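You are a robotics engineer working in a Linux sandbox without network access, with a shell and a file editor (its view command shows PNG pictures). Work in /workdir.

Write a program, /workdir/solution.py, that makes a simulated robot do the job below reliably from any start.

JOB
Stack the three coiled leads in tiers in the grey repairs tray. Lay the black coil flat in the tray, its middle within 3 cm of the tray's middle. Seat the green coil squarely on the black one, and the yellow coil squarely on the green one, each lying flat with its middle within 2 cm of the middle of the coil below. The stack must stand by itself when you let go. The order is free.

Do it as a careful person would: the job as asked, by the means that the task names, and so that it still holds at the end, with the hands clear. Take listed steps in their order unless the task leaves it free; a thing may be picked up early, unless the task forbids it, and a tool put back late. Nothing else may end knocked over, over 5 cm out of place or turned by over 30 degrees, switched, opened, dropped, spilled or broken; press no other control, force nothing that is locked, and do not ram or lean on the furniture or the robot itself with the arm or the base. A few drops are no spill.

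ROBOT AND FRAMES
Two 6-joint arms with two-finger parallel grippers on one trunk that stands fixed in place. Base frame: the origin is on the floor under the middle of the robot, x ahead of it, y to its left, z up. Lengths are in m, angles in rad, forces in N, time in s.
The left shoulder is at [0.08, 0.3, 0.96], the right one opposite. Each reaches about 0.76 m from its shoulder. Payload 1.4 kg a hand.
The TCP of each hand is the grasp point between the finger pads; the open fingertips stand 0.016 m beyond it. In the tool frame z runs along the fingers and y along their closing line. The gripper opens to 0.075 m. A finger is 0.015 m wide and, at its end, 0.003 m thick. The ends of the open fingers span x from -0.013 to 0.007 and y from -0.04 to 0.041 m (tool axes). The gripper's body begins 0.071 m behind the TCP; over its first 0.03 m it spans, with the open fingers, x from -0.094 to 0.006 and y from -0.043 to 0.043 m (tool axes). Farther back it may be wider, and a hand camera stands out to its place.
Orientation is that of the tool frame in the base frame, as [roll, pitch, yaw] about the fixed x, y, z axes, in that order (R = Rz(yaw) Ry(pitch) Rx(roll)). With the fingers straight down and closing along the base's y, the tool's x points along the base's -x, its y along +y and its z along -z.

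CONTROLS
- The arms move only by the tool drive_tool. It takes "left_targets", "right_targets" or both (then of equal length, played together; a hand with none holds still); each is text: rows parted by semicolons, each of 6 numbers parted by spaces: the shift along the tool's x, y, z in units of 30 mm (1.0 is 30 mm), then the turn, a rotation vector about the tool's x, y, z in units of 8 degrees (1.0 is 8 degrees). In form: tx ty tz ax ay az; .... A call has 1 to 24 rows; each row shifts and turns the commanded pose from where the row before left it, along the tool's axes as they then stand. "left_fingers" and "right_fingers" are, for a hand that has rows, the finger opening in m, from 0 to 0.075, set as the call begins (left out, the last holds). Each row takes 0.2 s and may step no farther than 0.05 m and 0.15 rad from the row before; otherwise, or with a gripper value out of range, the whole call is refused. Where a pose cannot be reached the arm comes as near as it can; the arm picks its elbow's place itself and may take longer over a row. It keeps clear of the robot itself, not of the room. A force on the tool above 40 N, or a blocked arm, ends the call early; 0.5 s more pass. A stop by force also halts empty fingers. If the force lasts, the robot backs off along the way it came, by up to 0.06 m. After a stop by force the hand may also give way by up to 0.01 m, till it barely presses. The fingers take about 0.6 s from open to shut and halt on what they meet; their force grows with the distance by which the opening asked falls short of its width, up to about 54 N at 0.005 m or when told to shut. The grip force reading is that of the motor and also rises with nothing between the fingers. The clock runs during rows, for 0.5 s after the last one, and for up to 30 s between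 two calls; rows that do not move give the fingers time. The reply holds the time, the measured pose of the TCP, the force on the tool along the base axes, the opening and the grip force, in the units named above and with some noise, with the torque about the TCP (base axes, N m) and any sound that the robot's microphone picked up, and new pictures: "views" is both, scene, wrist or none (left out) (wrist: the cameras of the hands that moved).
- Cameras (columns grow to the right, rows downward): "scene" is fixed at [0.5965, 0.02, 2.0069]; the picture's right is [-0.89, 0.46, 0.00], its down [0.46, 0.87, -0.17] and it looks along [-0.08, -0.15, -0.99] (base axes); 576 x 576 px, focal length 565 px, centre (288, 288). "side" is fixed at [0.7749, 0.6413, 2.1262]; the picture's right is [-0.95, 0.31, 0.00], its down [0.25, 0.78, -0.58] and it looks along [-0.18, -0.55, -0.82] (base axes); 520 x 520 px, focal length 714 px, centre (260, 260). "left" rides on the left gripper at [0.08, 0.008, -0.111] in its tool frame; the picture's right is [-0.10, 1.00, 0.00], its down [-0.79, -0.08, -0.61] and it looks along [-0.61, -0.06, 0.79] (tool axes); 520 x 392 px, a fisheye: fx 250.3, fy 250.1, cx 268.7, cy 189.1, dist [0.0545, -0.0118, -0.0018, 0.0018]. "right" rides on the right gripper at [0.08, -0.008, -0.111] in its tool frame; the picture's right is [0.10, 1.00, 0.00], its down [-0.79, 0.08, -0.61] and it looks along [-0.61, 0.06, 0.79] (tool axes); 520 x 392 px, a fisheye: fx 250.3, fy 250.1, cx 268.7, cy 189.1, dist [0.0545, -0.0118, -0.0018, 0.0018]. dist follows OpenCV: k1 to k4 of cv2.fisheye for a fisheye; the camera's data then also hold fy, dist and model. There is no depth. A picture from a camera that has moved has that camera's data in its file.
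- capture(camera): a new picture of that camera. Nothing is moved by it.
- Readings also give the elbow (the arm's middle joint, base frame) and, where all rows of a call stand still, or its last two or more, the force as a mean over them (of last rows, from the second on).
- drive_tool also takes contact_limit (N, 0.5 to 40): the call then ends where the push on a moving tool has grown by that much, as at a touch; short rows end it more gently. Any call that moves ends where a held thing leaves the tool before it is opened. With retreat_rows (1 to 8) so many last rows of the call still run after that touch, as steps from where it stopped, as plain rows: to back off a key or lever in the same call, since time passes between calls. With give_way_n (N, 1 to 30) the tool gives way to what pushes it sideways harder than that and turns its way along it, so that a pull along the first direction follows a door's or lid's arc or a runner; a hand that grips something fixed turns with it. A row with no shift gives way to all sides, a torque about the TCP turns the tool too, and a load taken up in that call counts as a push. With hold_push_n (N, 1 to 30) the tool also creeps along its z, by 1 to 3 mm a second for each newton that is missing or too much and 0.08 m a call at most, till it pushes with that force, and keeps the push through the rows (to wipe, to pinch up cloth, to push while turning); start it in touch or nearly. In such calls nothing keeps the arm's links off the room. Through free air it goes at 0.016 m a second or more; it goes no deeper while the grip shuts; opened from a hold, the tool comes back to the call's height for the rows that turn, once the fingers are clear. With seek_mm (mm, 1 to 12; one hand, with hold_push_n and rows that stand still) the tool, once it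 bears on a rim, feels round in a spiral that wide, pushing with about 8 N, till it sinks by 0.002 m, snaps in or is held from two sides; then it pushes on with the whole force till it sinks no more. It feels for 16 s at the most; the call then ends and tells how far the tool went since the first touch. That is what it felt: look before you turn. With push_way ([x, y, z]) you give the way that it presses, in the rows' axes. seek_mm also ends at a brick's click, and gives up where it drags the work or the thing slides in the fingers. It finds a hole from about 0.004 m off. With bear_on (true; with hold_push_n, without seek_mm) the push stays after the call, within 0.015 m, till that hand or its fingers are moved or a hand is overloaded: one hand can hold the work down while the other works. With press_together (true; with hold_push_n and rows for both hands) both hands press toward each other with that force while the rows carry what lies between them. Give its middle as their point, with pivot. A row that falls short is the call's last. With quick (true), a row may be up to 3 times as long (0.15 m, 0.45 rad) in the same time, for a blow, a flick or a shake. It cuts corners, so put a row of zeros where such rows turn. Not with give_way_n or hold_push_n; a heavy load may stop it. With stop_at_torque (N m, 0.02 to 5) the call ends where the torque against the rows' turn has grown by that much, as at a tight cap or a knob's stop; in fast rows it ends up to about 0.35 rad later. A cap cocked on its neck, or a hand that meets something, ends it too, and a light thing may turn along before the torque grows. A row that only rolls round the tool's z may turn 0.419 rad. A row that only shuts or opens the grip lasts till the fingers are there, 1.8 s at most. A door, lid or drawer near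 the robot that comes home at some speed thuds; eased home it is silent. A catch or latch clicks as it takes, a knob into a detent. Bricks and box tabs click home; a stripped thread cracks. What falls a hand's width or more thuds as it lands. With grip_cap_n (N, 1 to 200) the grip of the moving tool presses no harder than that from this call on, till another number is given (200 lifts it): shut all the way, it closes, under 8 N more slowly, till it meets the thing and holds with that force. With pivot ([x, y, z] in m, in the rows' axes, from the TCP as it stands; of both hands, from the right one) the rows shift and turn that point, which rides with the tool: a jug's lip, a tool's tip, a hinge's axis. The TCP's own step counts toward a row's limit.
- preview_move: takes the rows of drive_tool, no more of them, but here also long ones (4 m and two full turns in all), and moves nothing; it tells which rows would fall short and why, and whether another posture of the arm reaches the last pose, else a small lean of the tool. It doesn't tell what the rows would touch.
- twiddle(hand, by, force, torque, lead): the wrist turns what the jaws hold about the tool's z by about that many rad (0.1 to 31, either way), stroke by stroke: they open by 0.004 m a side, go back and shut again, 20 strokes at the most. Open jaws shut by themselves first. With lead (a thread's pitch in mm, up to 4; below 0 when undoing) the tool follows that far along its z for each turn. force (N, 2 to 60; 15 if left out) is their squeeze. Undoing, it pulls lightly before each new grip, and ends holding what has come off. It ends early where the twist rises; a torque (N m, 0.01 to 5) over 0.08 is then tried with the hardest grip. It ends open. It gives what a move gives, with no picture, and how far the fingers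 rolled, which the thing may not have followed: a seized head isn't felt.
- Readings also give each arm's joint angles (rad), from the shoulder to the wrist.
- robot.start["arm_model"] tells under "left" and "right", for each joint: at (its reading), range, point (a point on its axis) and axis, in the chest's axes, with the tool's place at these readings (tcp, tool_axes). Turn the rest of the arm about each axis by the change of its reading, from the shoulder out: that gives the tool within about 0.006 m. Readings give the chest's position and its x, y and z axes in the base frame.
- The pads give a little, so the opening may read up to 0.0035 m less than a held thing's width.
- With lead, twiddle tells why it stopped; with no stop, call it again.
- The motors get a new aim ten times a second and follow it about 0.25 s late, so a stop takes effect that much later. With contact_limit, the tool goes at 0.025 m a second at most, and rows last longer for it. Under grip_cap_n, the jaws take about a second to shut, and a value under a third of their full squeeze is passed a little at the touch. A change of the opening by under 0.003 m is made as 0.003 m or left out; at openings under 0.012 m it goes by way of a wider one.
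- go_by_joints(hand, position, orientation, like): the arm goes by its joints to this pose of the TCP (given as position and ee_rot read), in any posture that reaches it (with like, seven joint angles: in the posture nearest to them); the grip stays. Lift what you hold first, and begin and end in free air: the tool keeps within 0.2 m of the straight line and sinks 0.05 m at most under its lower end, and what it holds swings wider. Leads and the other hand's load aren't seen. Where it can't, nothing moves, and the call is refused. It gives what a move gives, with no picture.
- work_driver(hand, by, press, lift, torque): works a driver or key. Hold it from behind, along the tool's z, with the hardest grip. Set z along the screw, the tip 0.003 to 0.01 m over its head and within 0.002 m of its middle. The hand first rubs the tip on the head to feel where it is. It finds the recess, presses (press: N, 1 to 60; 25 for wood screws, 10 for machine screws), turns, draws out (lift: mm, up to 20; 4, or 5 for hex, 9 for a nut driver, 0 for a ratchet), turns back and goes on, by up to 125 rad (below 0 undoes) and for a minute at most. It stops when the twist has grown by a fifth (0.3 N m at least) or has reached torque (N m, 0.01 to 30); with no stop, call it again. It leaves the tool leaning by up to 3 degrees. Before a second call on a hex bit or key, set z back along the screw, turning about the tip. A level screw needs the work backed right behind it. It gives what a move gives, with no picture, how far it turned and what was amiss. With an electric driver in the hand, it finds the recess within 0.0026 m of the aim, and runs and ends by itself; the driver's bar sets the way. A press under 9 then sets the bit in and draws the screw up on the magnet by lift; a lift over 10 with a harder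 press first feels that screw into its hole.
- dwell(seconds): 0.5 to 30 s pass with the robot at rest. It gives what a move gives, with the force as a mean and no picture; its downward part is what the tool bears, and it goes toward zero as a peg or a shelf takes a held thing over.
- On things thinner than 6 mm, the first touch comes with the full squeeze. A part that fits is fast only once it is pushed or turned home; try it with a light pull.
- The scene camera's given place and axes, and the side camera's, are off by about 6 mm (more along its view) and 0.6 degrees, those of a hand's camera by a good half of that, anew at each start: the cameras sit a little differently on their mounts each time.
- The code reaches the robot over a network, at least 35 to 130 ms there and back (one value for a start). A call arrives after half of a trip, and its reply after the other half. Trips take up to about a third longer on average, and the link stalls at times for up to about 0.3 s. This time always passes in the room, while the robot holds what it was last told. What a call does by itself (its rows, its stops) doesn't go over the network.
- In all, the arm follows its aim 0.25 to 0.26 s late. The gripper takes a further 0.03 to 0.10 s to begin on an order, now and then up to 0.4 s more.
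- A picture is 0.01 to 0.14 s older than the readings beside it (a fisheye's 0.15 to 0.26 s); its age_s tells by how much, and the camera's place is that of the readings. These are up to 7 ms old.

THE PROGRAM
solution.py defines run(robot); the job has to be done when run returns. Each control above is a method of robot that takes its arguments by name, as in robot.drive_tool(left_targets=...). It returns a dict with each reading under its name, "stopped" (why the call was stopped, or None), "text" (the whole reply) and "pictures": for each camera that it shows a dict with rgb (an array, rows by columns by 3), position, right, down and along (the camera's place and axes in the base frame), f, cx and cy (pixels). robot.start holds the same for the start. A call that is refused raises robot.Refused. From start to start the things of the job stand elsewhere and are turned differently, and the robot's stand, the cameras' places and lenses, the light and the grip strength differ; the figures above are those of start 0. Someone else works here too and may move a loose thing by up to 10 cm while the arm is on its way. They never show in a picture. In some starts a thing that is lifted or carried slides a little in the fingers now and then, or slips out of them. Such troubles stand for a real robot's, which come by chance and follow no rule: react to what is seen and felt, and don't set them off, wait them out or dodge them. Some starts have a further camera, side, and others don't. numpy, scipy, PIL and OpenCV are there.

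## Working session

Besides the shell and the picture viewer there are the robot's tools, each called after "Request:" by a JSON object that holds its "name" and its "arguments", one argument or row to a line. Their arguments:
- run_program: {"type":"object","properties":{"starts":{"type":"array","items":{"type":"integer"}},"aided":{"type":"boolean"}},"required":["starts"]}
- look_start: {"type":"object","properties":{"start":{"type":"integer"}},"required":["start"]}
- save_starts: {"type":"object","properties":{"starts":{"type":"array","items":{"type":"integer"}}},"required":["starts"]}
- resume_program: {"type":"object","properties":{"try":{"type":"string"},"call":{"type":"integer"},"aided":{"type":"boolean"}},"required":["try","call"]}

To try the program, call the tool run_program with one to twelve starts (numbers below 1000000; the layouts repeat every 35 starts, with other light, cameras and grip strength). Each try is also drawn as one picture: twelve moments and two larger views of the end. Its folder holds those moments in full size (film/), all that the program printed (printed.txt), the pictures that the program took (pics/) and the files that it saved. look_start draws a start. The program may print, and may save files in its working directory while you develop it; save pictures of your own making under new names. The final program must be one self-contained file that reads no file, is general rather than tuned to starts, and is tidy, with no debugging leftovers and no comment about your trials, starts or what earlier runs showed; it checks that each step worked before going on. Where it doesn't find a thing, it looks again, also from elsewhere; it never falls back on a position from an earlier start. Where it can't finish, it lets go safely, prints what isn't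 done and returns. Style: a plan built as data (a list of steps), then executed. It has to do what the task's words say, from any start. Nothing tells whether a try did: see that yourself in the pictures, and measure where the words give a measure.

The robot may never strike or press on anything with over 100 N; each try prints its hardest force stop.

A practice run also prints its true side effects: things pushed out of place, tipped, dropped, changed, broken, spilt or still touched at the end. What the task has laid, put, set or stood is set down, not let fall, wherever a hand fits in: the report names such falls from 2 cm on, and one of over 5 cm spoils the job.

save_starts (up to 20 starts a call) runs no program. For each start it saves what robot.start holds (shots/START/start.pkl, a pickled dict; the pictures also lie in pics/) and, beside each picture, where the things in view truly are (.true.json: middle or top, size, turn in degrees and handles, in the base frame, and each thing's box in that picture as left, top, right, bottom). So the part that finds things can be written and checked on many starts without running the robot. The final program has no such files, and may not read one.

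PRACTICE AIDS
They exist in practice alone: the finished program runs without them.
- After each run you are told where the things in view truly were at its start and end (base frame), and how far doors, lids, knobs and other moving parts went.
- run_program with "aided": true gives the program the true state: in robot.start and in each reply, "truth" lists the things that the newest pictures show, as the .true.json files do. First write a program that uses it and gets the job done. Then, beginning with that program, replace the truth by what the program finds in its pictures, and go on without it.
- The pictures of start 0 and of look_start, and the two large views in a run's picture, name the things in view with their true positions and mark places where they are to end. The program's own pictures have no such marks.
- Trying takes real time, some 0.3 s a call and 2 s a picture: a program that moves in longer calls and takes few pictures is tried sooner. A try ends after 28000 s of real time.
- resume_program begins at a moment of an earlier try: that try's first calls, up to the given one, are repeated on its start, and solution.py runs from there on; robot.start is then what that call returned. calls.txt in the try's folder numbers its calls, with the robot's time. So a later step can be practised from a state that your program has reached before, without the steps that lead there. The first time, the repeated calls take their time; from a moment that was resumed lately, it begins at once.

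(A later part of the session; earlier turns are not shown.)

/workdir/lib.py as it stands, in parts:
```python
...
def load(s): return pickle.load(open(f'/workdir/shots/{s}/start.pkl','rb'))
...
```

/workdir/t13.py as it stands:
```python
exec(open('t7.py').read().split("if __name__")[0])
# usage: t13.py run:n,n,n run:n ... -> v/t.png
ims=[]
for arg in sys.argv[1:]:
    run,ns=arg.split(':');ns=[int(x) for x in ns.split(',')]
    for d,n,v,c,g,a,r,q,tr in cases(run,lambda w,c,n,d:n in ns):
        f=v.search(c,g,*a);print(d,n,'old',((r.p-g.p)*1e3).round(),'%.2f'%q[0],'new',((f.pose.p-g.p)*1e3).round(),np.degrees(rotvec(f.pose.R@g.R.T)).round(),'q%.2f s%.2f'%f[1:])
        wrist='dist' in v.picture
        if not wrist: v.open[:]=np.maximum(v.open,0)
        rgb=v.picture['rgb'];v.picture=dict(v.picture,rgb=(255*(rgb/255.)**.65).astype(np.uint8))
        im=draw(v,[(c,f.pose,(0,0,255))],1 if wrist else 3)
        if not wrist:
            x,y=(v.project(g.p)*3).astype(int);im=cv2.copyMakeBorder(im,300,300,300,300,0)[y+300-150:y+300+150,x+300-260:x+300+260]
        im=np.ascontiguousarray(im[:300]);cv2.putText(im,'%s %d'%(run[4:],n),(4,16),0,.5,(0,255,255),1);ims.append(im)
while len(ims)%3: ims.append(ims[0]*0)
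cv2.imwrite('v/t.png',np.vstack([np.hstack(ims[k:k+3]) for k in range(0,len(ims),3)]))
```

```bash
cd /workdir; python - <<'E'
import pickle,numpy as np
np.set_printoptions(precision=3,suppress=True,linewidth=190)
L=pickle.load(open('runs/021_start707/log.pkl','rb'))
from scipy.spatial.transform import Rotation as Ro
for e in L:
    if e[0]=='follow' and e[2]=='right' and (58<e[1]<142):
        print(e[1],'q',e[5][1:4],'moved',(e[5]-e[8][1])[1:4],'aim-q',(e[6]-e[5])[1:4],'read-aim',(e[12]-e[6])[1:5],'n',len(e[11]),'trim',e[8][0]*1e3//1)
    if e[0]=='search' and 58<e[1]<142 and 'dist' in e[2]:
        print('      see',e[1],'age',e[2].get('age_s'),np.degrees(Ro.from_matrix(e[8][1]@e[6][1].T).as_rotvec()).round(),((e[8][0]-e[6][0])*1e3).round(),'q%.2f'%e[9][0])
E
```

```text
59 q [-0.313  1.9    1.347] moved [-1.05   1.238 -0.07 ] aim-q [-0.047  0.031 -0.   ] read-aim [ 0.004 -0.007  0.007 -0.004] n 13 trim [-8. -6. -2.]
61 q [1.012 0.496 0.727] moved [ 1.367 -1.428 -0.627] aim-q [ 0.006  0.005 -0.014] read-aim [-0.04   0.005 -0.033 -0.002] n 21 trim [0. 0. 0.]
      see 62 age 0.163 [0. 0. 0.] [-30. -30. -15.] q0.00
63 q [-0.367  1.987  1.312] moved [-1.345  1.482  0.633] aim-q [-0.037  0.08  -0.058] read-aim [ 0.002 -0.007  0.012  0.002] n 20 trim [ -4.   0. -15.]
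65 q [0.961 0.628 0.698] moved [ 1.363 -1.432 -0.567] aim-q [-0.017  0.005 -0.014] read-aim [ 0.004  0.046 -0.004  0.006] n 20 trim [0. 0. 0.]
      see 66 age 0.187 [ 0. 12. -0.] [28.  0. 13.] q0.95
67 q [1.042 0.48  0.621] moved [ 0.095 -0.198 -0.06 ] aim-q [ 0.017 -0.05   0.013] read-aim [-0.026  0.073 -0.015  0.002] n 7 trim [ 2. -1.  5.]
      see 68 age 0.195 [ 2.  8. -0.] [ 8.  1. 12.] q0.93
69 q [1.035 0.48  0.546] moved [ 0.002 -0.023 -0.072] aim-q [-0.009 -0.05   0.015] read-aim [-0.007  0.099 -0.008  0.005] n 5 trim [ 3. -1.  7.]
      see 70 age 0.164 [-1. -3.  0.] [-25.   4. -11.] q0.97
71 q [1.011 0.48  0.703] moved [-0.008 -0.049  0.15 ] aim-q [-0.018 -0.05   0.039] read-aim [-0.001  0.059  0.004  0.001] n 4 trim [ 7.  0. 15.]
      see 72 age 0.163 [-1. -4.  0.] [ 5. -2. 10.] q1.01
73 q [1.008 0.48  0.681] moved [ 0.015 -0.009 -0.065] aim-q [ 0.011 -0.05   0.02 ] read-aim [ 0.    0.06  0.01 -0.  ] n 3 trim [12.  0. 14.]
74 q [-0.367  1.987  1.312] moved [-1.385  1.497  0.601] aim-q [ 0.055 -0.099  0.029] read-aim [ 0.044 -0.069  0.079  0.008] n 20 trim [15.  0. 15.]
76 q [0.965 0.619 0.702] moved [ 1.233 -1.2   -0.717] aim-q [-0.017  0.005 -0.014] read-aim [-0.007  0.063  0.042 -0.002] n 19 trim [0. 0. 0.]
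      see 77 age 0.178 [-1. -4. -0.] [13.  3. 27.] q0.98
78 q [1.01  0.48  0.732] moved [ 0.069 -0.206  0.001] aim-q [-0.007 -0.05   0.014] read-aim [-0.003  0.087  0.008  0.008] n 7 trim [9. 1. 9.]
      see 79 age 0.169 [-1. -3.  0.] [ 6.  3. 10.] q0.96
80 q [1.008 0.48  0.701] moved [ 0.008 -0.037 -0.052] aim-q [-0.012 -0.05   0.019] read-aim [-0.023  0.101 -0.011  0.008] n 4 trim [13.  1. 15.]
      see 81 age 0.169 [-0. -4.  0.] [3. 1. 8.] q0.93
82 q [1.004 0.48  0.689] moved [ 0.031 -0.051 -0.02 ] aim-q [ 0.012 -0.05   0.018] read-aim [-0.034  0.097 -0.007  0.006] n 3 trim [15.  2. 15.]
      see 83 age 0.194 [-0. -5.  0.] [3. 1. 6.] q0.94
84 q [1.002 0.48  0.683] moved [ 0.02  -0.047 -0.017] aim-q [ 0.012 -0.05   0.018] read-aim [-0.025  0.071 -0.002  0.01 ] n 3 trim [15.  2. 15.]
85 q [-0.367  1.987  1.312] moved [-1.356  1.486  0.612] aim-q [ 0.055 -0.099  0.029] read-aim [ 0.045 -0.068  0.081 -0.001] n 19 trim [15.  2. 15.]
87 q [0.992 0.572 0.776] moved [ 1.258 -1.248 -0.645] aim-q [-0.017  0.005 -0.014] read-aim [-0.008  0.047  0.035  0.01 ] n 19 trim [0. 0. 0.]
      see 88 age 0.192 [ 1. -6.  0.] [20.  0. 32.] q0.97
89 q [1.019 0.48  0.736] moved [ 0.053 -0.144 -0.062] aim-q [-0.001 -0.05   0.008] read-aim [-0.023  0.076  0.     0.002] n 6 trim [6. 0. 4.]
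      see 90 age 0.182 [-2. -4. -0.] [4. 1. 8.] q0.97
91 q [1.017 0.48  0.719] moved [ 0.021 -0.026 -0.026] aim-q [ 0.028 -0.05   0.003] read-aim [-0.026  0.119 -0.017  0.001] n 3 trim [9. 0. 2.]
      see 92 age 0.185 [-0. -4. -0.] [-2.  0.  0.] q0.96
94 q [1.084 0.48  0.75 ] moved [ 0.065 -0.069  0.046] aim-q [ 0.007 -0.05   0.024] read-aim [-0.046  0.131 -0.048  0.006] n 4 trim [12.  0. 15.]
95 q [1.084 0.48  0.75 ] moved [ 0.039 -0.081  0.024] aim-q [ 0.043 -0.05   0.108] read-aim [-0.069  0.109 -0.115  0.008] n 4 trim [12.  0. 15.]
96 q [0.465 1.53  0.345] moved [-0.592  0.991 -0.398] aim-q [ 0.043 -0.082  0.191] read-aim [ 0.028 -0.009  0.049 -0.007] n 14 trim [12.  0. 15.]
97 q [0.548 1.244 0.77 ] moved [ 0.011 -0.196  0.185] aim-q [ 0.07  -0.17   0.098] read-aim [ 0.011  0.006  0.04  -0.002] n 6 trim [12.  0. 15.]
98 q [-0.274  1.81   1.396] moved [-0.904  0.731  0.489] aim-q [ 0.06  -0.153  0.091] read-aim [ 0.072 -0.079  0.031  0.022] n 15 trim [12.  0. 15.]
99 q [-0.164  1.469  1.5  ] moved [-0.023 -0.109 -0.018] aim-q [0.041 0.026 0.002] read-aim [0.028 0.006 0.012 0.011] n 5 trim [12.  0. 15.]
101 q [-0.274  1.81   1.396] moved [-0.112  0.332 -0.106] aim-q [ 0.048 -0.101  0.038] read-aim [ 0.    -0.001  0.003  0.005] n 5 trim [12.  0. 15.]
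103 q [0.881 0.606 0.851] moved [ 1.107 -1.102 -0.586] aim-q [-0.017  0.005 -0.013] read-aim [ 0.016  0.006  0.022 -0.002] n 18 trim [0. 0. 0.]
      see 104 age 0.168 [-0. -7.  0.] [ 6. -0. 15.] q0.94
105 q [0.931 0.48  0.921] moved [ 0.051 -0.137  0.061] aim-q [-0.001 -0.05   0.01 ] read-aim [-0.017  0.035 -0.022  0.   ] n 3 trim [ 1. -2.  2.]
      see 106 age 0.184 [-1. -8.  0.] [13. -0. 26.] q0.93
107 q [0.915 0.48  0.862] moved [ 0.002  0.015 -0.046] aim-q [-0.027  0.103 -0.078] read-aim [ 0.039 -0.03   0.021 -0.   ] n 3 trim [ 0. -2. -9.]
      see 108 age 0.189 [ 0.  0. -0.] [ 29. -16.  -4.] q0.22
109 q [-0.367  1.987  1.312] moved [-1.293  1.434  0.507] aim-q [-0.016 -0.025  0.026] read-aim [ 0.008 -0.015  0.009  0.003] n 18 trim [-3. -2.  7.]
111 q [0.917 0.72  0.684] moved [ 1.291 -1.227 -0.662] aim-q [-0.017  0.005 -0.013] read-aim [ 0.034 -0.022  0.024 -0.006] n 20 trim [0. 0. 0.]
      see 112 age 0.189 [-3. -3.  0.] [14. 10. 23.] q0.93
113 q [1.016 0.48  0.789] moved [ 0.082 -0.222  0.094] aim-q [-0.006 -0.047  0.01 ] read-aim [-0.013  0.049 -0.032  0.003] n 5 trim [-1. -1.  3.]
      see 114 age 0.175 [ 3.  9. -0.] [30.  1. 23.] q0.93
115 q [-0.367  1.987  1.312] moved [-1.364  1.504  0.545] aim-q [-0.026  0.034 -0.024] read-aim [ 0.002 -0.016  0.003 -0.001] n 19 trim [-3. -1. -6.]
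117 q [0.934 0.685 0.722] moved [ 1.325 -1.321 -0.569] aim-q [-0.017  0.005 -0.013] read-aim [0.006 0.015 0.    0.005] n 20 trim [0. 0. 0.]
      see 118 age 0.177 [-1. -5. -0.] [16. -1. 27.] q0.93
119 q [1.007 0.48  0.788] moved [ 0.084 -0.225  0.078] aim-q [-0.014 -0.016 -0.012] read-aim [-0.01   0.021 -0.008  0.005] n 5 trim [ 0.  0. -1.]
      see 120 age 0.193 [-1. 12. -0.] [35.  4. 13.] q0.86
121 q [-0.367  1.987  1.312] moved [-1.35   1.502  0.544] aim-q [-0.024  0.053 -0.044] read-aim [ 0.005 -0.018  0.007 -0.003] n 19 trim [ -1.   0. -11.]
123 q [0.95  0.629 0.89 ] moved [ 1.336 -1.393 -0.385] aim-q [-0.017  0.005 -0.012] read-aim [ 0.003 -0.016  0.04  -0.011] n 19 trim [0. 0. 0.]
      see 124 age 0.192 [ 3. 13. -0.] [43. -0.  6.] q0.86
125 q [-0.367  1.987  1.312] moved [-1.303  1.369  0.394] aim-q [-0.007  0.024 -0.032] read-aim [ 0.006 -0.021  0.006 -0.004] n 17 trim [ 2.  0. -6.]
127 q [0.918 0.718 0.685] moved [ 1.286 -1.272 -0.6  ] aim-q [-0.017  0.005 -0.013] read-aim [ 0.032 -0.028  0.029 -0.001] n 20 trim [0. 0. 0.]
      see 128 age 0.173 [-1. -4.  0.] [13. 11. 24.] q0.94
129 q [1.011 0.48  0.791] moved [ 0.078 -0.215  0.09 ] aim-q [-0.015 -0.021 -0.006] read-aim [-0.015  0.02  -0.007  0.006] n 5 trim [-1. -1.  1.]
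      see 130 age 0.173 [ 5. 14. -0.] [42.  2.  6.] q0.84
131 q [-0.367  1.987  1.312] moved [-1.347  1.508  0.533] aim-q [-0.026  0.059 -0.049] read-aim [ 0.009 -0.011  0.002 -0.001] n 19 trim [ -2.   0. -12.]
133 q [0.935 0.683 0.723] moved [ 1.319 -1.352 -0.542] aim-q [-0.017  0.005 -0.013] read-aim [ 0.006  0.017 -0.001 -0.004] n 20 trim [0. 0. 0.]
      see 134 age 0.186 [-1. -5. -0.] [17. -1. 26.] q0.92
135 q [1.009 0.48  0.783] moved [ 0.085 -0.224  0.074] aim-q [-0.015 -0.016 -0.012] read-aim [-0.021  0.047 -0.014  0.005] n 5 trim [ 0. -1. -1.]
      see 136 age 0.163 [-1. -7.  0.] [12. -1. 20.] q0.93
137 q [0.997 0.48  0.716] moved [ 0.024 -0.032 -0.04 ] aim-q [-0.026  0.087 -0.08 ] read-aim [0.006 0.009 0.002 0.006] n 3 trim [ 0. -1. -9.]
      see 138 age 0.178 [-0. -4.  0.] [ -6.   3. -15.] q0.94
139 q [1.011 0.48  0.759] moved [ 0.035 -0.096  0.12 ] aim-q [-0.044  0.042 -0.027] read-aim [-0.018 -0.005 -0.005  0.003] n 3 trim [-2.  0. -1.]
      see 140 age 0.194 [-0. -6.  0.] [ 7.  1. 16.] q0.91
141 q [0.998 0.48  0.719] moved [ 0.048 -0.036 -0.007] aim-q [-0.056  0.17  -0.133] read-aim [ 0.023 -0.011  0.011  0.008] n 3 trim [ -2.  -1. -15.]
```

```bash
cd /workdir; python t13.py 021_start707:62,66,68,70,106,108,118,120,124,128,130,147
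```

```text
runs/021_start707 62 old [-30. -30. -15.] 0.00 new [-30. -30. -15.] [0. 0. 0.] q0.00 s0.55
runs/021_start707 66 old [28.  0. 13.] 0.95 new [28.  0. 13.] [ 0. 12. -0.] q0.95 s0.83
runs/021_start707 68 old [ 8.  1. 12.] 0.93 new [ 8.  1. 12.] [ 2.  8. -0.] q0.93 s1.00
runs/021_start707 70 old [-25.   4. -11.] 0.97 new [-25.   4. -11.] [-1. -3.  0.] q0.97 s1.00
runs/021_start707 106 old [13. -0. 26.] 0.93 new [13. -0. 26.] [-1. -8.  0.] q0.93 s0.92
runs/021_start707 108 old [ 29. -16.  -4.] 0.22 new [ 29. -16.  -4.] [ 0.  0. -0.] q0.22 s0.87
runs/021_start707 118 old [16. -1. 27.] 0.93 new [16. -1. 27.] [-1. -5. -0.] q0.93 s0.88
runs/021_start707 120 old [35.  4. 13.] 0.86 new [35.  4. 13.] [-1. 12. -0.] q0.86 s1.00
runs/021_start707 124 old [43. -0.  6.] 0.86 new [43. -0.  6.] [ 3. 13. -0.] q0.86 s1.00
runs/021_start707 128 old [13. 11. 24.] 0.94 new [13. 11. 24.] [-1. -4.  0.] q0.94 s0.90
runs/021_start707 130 old [42.  2.  6.] 0.84 new [42.  2.  6.] [ 5. 14. -0.] q0.84 s1.00
runs/021_start707 147 old [-17.   4.  14.] 0.97 new [-17.   4.  14.] [-1. -6. -0.] q0.97 s0.95
```

View /workdir/v/t.png

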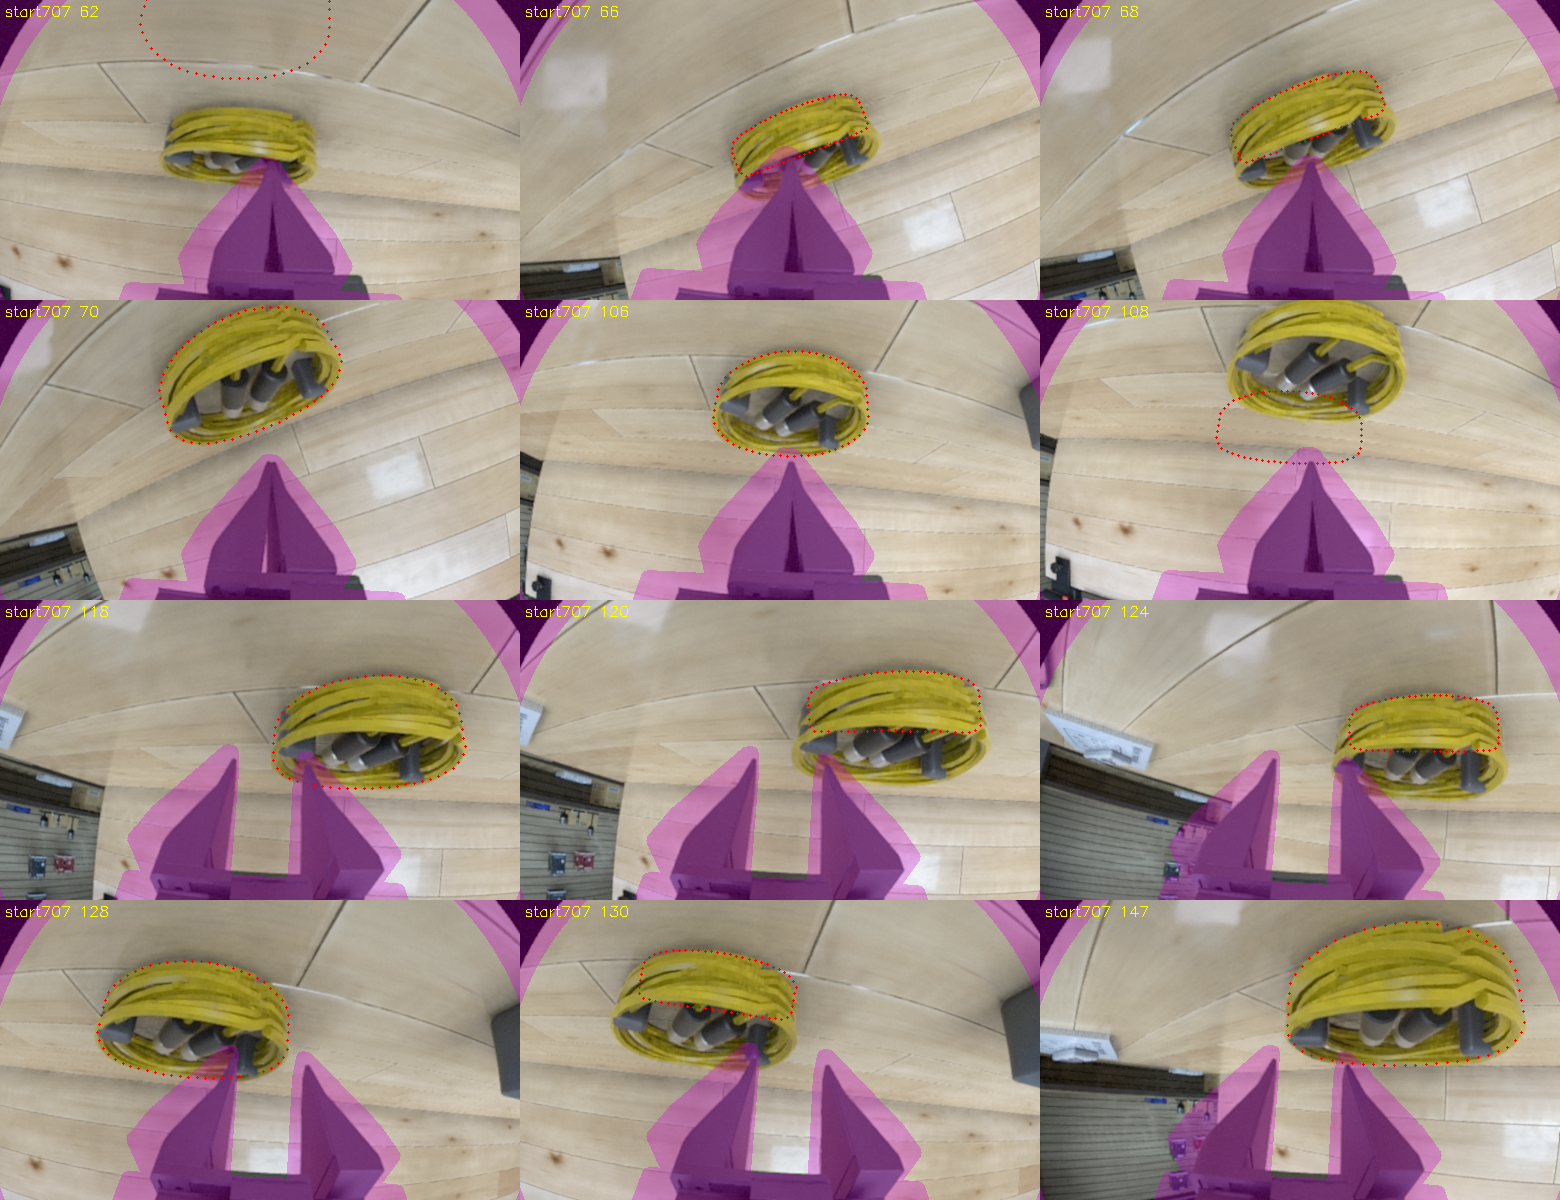

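```bash
cd /workdir && cat src/a_head.py src/b_arm.py
```

```text
"""Stack three coiled leads in the repairs tray: black, then green, then yellow."""

import re
from collections import Counter, namedtuple

import cv2
import numpy as np
from scipy.optimize import linprog
from scipy.spatial.transform import Rotation

rad = np.radians
UP = np.array([0.0, 0.0, 1.0])
FLAT = np.array([1.0, 1.0, 0.0])

BENCH = 0.90
TRAY_HALF, TRAY_HEIGHT, TRAY_WALL, TRAY_FLOOR = np.array([0.10, 0.13]), 0.05, 0.01, 0.004
COIL_HEIGHT, COIL_WALL, COIL_WEIGHT = 0.03, 0.016, 1.7
COIL_MIDLINE = np.array([0.0545, 0.0615])
COIL_REACH = COIL_MIDLINE.max() + COIL_WALL / 2
COLOURS = ("black", "green", "yellow")


# ---------------------------------------------------------------- poses

Pose = namedtuple("Pose", "p R")


def turn(axis, angle):
    """Rotation matrix about the coordinate axis 0, 1 or 2."""
    c, s = np.cos(angle), np.sin(angle)
    i, j = (axis + 1) % 3, (axis + 2) % 3
    m = np.eye(3)
    m[i, i], m[i, j], m[j, i], m[j, j] = c, -s, s, c
    return m


def rotvec(matrix):
    return Rotation.from_matrix(matrix).as_rotvec()


def rotation(vector):
    return Rotation.from_rotvec(vector).as_matrix()


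def length(v):
    return float(np.linalg.norm(v))


def unit(v):
    return v / max(length(v), 1e-9)


def bearing(v):
    return np.arctan2(v[1], v[0])


def apart(a, b):
    """Distance of two points as seen from above."""
    return length((a - b)[:2])


def ramp(value, zero, one):
    return np.clip((value - zero) / (one - zero), 0.0, 1.0)


def block(xs, ys, zs):
    return np.stack(np.meshgrid(xs, ys, zs), -1).reshape(-1, 3)


def compose(a, b):
    return Pose(a.p + a.R @ b.p, a.R @ b.R)


def inverse(a):
    return Pose(-a.R.T @ a.p, a.R.T)


def shifted(pose, by):
    return Pose(pose.p + by, pose.R)


def carry(pose, points):
    """Points given in a thing's own axes, in the base frame."""
    return pose.p + points @ pose.R.T


def tilt_of(pose):
    return np.arccos(min(1.0, abs(pose.R[2, 2])))


def between(a, b, step, step_turn=0.11):
    """Poses on the straight way from pose a (left out) to pose b."""
    twist = rotvec(a.R.T @ b.R)
    n = max(1, int(np.ceil(max(length(b.p - a.p) / step, length(twist) / step_turn))))
    return [Pose(a.p + (b.p - a.p) * k / n, a.R @ rotation(twist * k / n)) for k in range(1, n + 1)]


# ---------------------------------------------------------------- arms

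HANDS = ("left", "right")
ARM_BASE = {"left": np.array([0.06, 0.3, 0.96]), "right": np.array([0.06, -0.3, 0.96])}
SHOULDER_OUT, UPPER_ARM, WRIST_LINK = 0.02, 0.264, 0.074
FOREARM, FOREARM_BEND = np.hypot(0.245, 0.06), np.arctan2(0.06, 0.245)
WRIST_TO_TCP = np.array([0.044, 0.0, 0.1663])
FINGERTIP = 0.016
FINGERS_DOWN = np.diag([-1.0, 1.0, -1.0])
TOOL_AT_ZERO = np.array([[0.0, 0.0, 1.0], [0.0, 1.0, 0.0], [-1.0, 0.0, 0.0]])
LEAST_BEND = 0.24
JOINT_LOW = np.array([-2.5, -1.5, FOREARM_BEND + LEAST_BEND, -1.5, -1.5, -2.02])
JOINT_HIGH = np.array([2.5, 2.0, 3.0, 1.5, 1.5, 2.02])
JOINT_LEEWAY = np.array([0.03, 0.03, 0.05, 0.025, 0.025, 0.025])
STIFFNESS = np.array([80.0, 80.0, 80.0, 10.0, 9.0, 9.0])
FRICTION_LAG = np.array([0.003, 0.012, 0.008, 0.007, 0.005, 0.005])
HAND_DROOP = np.array([-0.02, 0.0, -0.11]), -0.8 * UP


def hand_parts(opening):
    """The hand as convex clouds of points in the tool frame: two fingers, the body and the camera."""
    stations = ((FINGERTIP, -0.008, 0.003), (0.006, -0.012, 0.005), (-0.004, -0.016, 0.008), (-0.015, -0.027, 0.014),
                (-0.027, -0.039, 0.020), (-0.04, -0.052, 0.027), (-0.055, -0.067, 0.031))
    fingers = [np.vstack([block(np.linspace(back, 0.007, 3), side * (opening / 2 + np.array([0, thick])), z)
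                          for z, back, thick in stations]) for side in (-1, 1)]
    body = block(np.linspace(-0.094, 0.006, 6), np.linspace(-0.048, 0.048, 5), (-0.071, -0.09, -0.11, -0.135, -0.16))
    camera = np.vstack([block((0.071, 0.088, 0.105), (-0.025, 0.0, 0.025), (-0.104, -0.121, -0.138)),
                        block((0.02, 0.037, 0.054), (-0.015, 0.015), -0.113)])
    return fingers + [body, camera]


def joints_for(hand, pose, least_bend=0.0):
    """Joint angles for a tool pose; beyond reach the elbow comes out at its least bend."""
    w = pose.p - pose.R @ WRIST_TO_TCP - ARM_BASE[hand]
    swing = bearing(w)
    m = turn(2, -swing) @ pose.R @ TOOL_AT_ZERO.T
    pitch = np.arctan2(-m[2, 0], m[0, 0])
    x = np.hypot(w[0], w[1]) - SHOULDER_OUT - WRIST_LINK * np.cos(pitch)
    z = w[2] + WRIST_LINK * np.sin(pitch)
    cosine = (x * x + z * z - UPPER_ARM ** 2 - FOREARM ** 2) / (2 * UPPER_ARM * FOREARM)
    bend = max(least_bend, np.arccos(min(1.0, max(-1.0, cosine))))
    lift = np.arctan2(x, z) - np.arctan2(FOREARM * np.sin(bend), UPPER_ARM + FOREARM * np.cos(bend))
    elbow = bend + FOREARM_BEND
    return np.array([swing, lift, elbow, pitch - lift - elbow + np.pi / 2,
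                     np.arcsin(min(1.0, max(-1.0, m[1, 0]))), np.arctan2(-m[1, 2], m[1, 1])])


def pose_for(hand, q):
    """Tool pose at the given joint angles."""
    fore = q[1] + q[2] - FOREARM_BEND
    pitch = q[1] + q[2] + q[3] - np.pi / 2
    x = SHOULDER_OUT + UPPER_ARM * np.sin(q[1]) + FOREARM * np.sin(fore) + WRIST_LINK * np.cos(pitch)
    z = UPPER_ARM * np.cos(q[1]) + FOREARM * np.cos(fore) - WRIST_LINK * np.sin(pitch)
    R = turn(2, q[0]) @ turn(1, pitch) @ turn(2, q[4]) @ turn(0, q[5]) @ TOOL_AT_ZERO
    return Pose(ARM_BASE[hand] + turn(2, q[0]) @ [x, 0.0, z] + R @ WRIST_TO_TCP, R)


def yielding(hand, q, point, force):
    """How far the soft joints give way to a force that acts on a point of the tool."""
    here = carry(pose_for(hand, q), point)
    levers = np.array([carry(pose_for(hand, q + nudge), point) - here for nudge in 1e-4 * np.eye(6)]) / 1e-4
    return levers @ force / STIFFNESS


class Arm:
    """One arm. Its poses are in the scene camera's frame, which lies off the readings by a learnt offset."""

    def __init__(self, robot, hand):
        self.robot, self.hand = robot, hand
        self.offset, self.trim, self.brace = np.zeros(3), np.zeros(3), np.zeros(6)
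        self.burden, self.in_step = None, False
        self.take(robot.start)
        self.aim = self.reading

    def take(self, reply):
        self.reading = Pose(np.array(reply[self.hand + "_position"], float),
                            Rotation.from_euler("xyz", reply[self.hand + "_ee_rot"]).as_matrix())
        self.opening = reply[self.hand + "_grip_width"]

    @property
    def pose(self):
        return shifted(self.reading, self.offset)

    def outward(self, point):
        """The level way from the shoulder to a point, and how far that is."""
        way = (point - self.offset - ARM_BASE[self.hand]) * FLAT
        return unit(way), length(way) - SHOULDER_OUT

    def joints(self, pose, least_bend=0.0):
        return joints_for(self.hand, shifted(pose, -self.offset), least_bend)

    def posture(self, pose):
        """The joint angles that the arm takes for a pose. Where it is too short, the hand leans outward."""
        if self.joints(pose)[2] < JOINT_LOW[2]:
            axis, lean = np.cross(self.outward(pose.p)[0], UP), 0.0
            for step in rad(12.0) / 2 ** np.arange(7):
                lean += step * (self.joints(Pose(pose.p, rotation((lean + step) * axis) @ pose.R))[2] < JOINT_LOW[2])
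            pose = Pose(pose.p, rotation(lean * axis) @ pose.R)
        return np.clip(self.joints(pose, LEAST_BEND), JOINT_LOW, JOINT_HIGH)

    def nearest(self, pose):
        """The pose that the arm comes to when it is sent to this one."""
        return shifted(pose_for(self.hand, self.posture(pose)), self.offset)

    def strain(self, pose, spare=0.0):
        """A cost for joints near their ends; infinite if the pose, set farther out by spare, is out of reach."""
        q = self.joints(shifted(pose, spare * self.outward(pose.p)[0]))
        slack = np.minimum(q - JOINT_LOW, JOINT_HIGH - q)
        return np.inf if slack.min() < 0 else float(np.sum(ramp(slack, 0.5, 0.0) ** 2))

    def bodies(self, pose=None):
        """Convex clouds that cover the hand and the arm's links."""
        pose = self.pose if pose is None else pose
        q, base = self.joints(pose), ARM_BASE[self.hand] + self.offset
        swing = turn(2, q[0])
        elbow = base + swing @ [SHOULDER_OUT + UPPER_ARM * np.sin(q[1]), 0.0, UPPER_ARM * np.cos(q[1])]
        wrist = pose.p - pose.R @ WRIST_TO_TCP
        knuckle = wrist - WRIST_LINK * swing @ turn(1, q[1] + q[2] + q[3] - np.pi / 2)[:, 0]
        ball, chain = 0.04 * block((-1, 1), (-1, 1), (-1, 1)) @ swing.T, (base, elbow, knuckle, wrist)
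        return ([carry(pose, part) for part in hand_parts(self.opening)]
                + [np.vstack([a + ball, b + ball]) for a, b in zip(chain, chain[1:])])

    def call(self, control, aims, **arguments):
        """Use a control that commands these aims, and note how far it got. False if refused, stopped or short."""
        try:
            reply = getattr(self.robot, control)(**arguments)
        except self.robot.Refused:
            return False
        self.take(reply)
        short = re.search(r"out of reach.*?row ([1-9]\d*)", reply["text"])
        self.aim = aims[:int(short[1])][-1] if short else aims[-1]
        if reply["stopped"]:
            self.aim, self.brace = self.reading, np.zeros(6)
        if reply["stopped"] or short:
            self.in_step = False
            return False
        return True

    def send(self, aims, fingers=None):
        """Command a run of poses, given like the readings."""
        poses = [self.aim]
        for aim in aims:
            poses += between(poses[-1], aim, 0.048, 0.145)
        for k in range(0, len(poses) - 1, 24):
            part = poses[k:k + 25]
            rows = [np.r_[a.R.T @ (b.p - a.p) / 0.03, rotvec(a.R.T @ b.R) / rad(8)] for a, b in zip(part, part[1:])]
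            arguments = {self.hand + "_targets": "; ".join(" ".join("%.5f" % v for v in row) for row in rows)}
            if fingers is not None:
                arguments[self.hand + "_fingers"] = fingers
            if not self.call("drive_tool", part[1:], **arguments):
                return False
        return True

    def rest_at(self, pose):
        """Go to a pose nearby by the joints. That also brings the robot's commanded pose into step with the aim."""
        aim = shifted(pose, -self.offset)
        if self.call("go_by_joints", [aim], hand=self.hand, position=aim.p.tolist(),
                     orientation=Rotation.from_matrix(aim.R).as_euler("xyz").tolist(),
                     like=list(self.robot.start[self.hand + "_joint angles"])):
            self.brace, self.in_step = np.zeros(6), True

    def follow(self, poses, free=True, fingers=None):
        """Go through the poses, each joint led by its friction and its burden. In free air the rest is learnt."""
        at, lead, aims = self.joints(self.pose), np.zeros(6), []
        for k, pose in enumerate(poses, 1):
            q = self.posture(pose)
            moves = np.abs(q - at) > 0.002
            lead = np.where(moves, np.sign(q - at) * FRICTION_LAG, lead)
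            at = np.where(moves, q, at)
            wanted = -sum(yielding(self.hand, q, *load) for load in (HAND_DROOP, self.burden) if load)
            self.brace = self.brace + (wanted - self.brace) / max(min(4, len(poses)) - k + 1, 1)
            aim = shifted(pose_for(self.hand, q + lead + self.brace), self.trim)
            aim = joints_for(self.hand, aim, LEAST_BEND - JOINT_LEEWAY[2])
            aims.append(pose_for(self.hand, np.clip(aim, JOINT_LOW - JOINT_LEEWAY, JOINT_HIGH + JOINT_LEEWAY)))
        if not self.send(aims + aims[-1:], fingers):
            return False
        missed = pose_for(self.hand, q).p - self.reading.p
        if free and length(missed) < 0.035:
            self.trim = np.clip(self.trim + 0.6 * missed, -0.015, 0.015)
        return not free or length(missed) < 0.035

    def go(self, *stations, step=0.03, **options):
        """Straight lines through the stations, slowing at the end."""
        poses = [self.pose]
        for station in stations:
            poses += between(poses[-1], station, step)
        return self.follow(poses[1:-1] + between(poses[-2], poses[-1], max(step / 3, 0.004), 0.05), **options)

    def grip(self, opening, rows=3):
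        return self.send([self.aim] * rows, fingers=opening)
```

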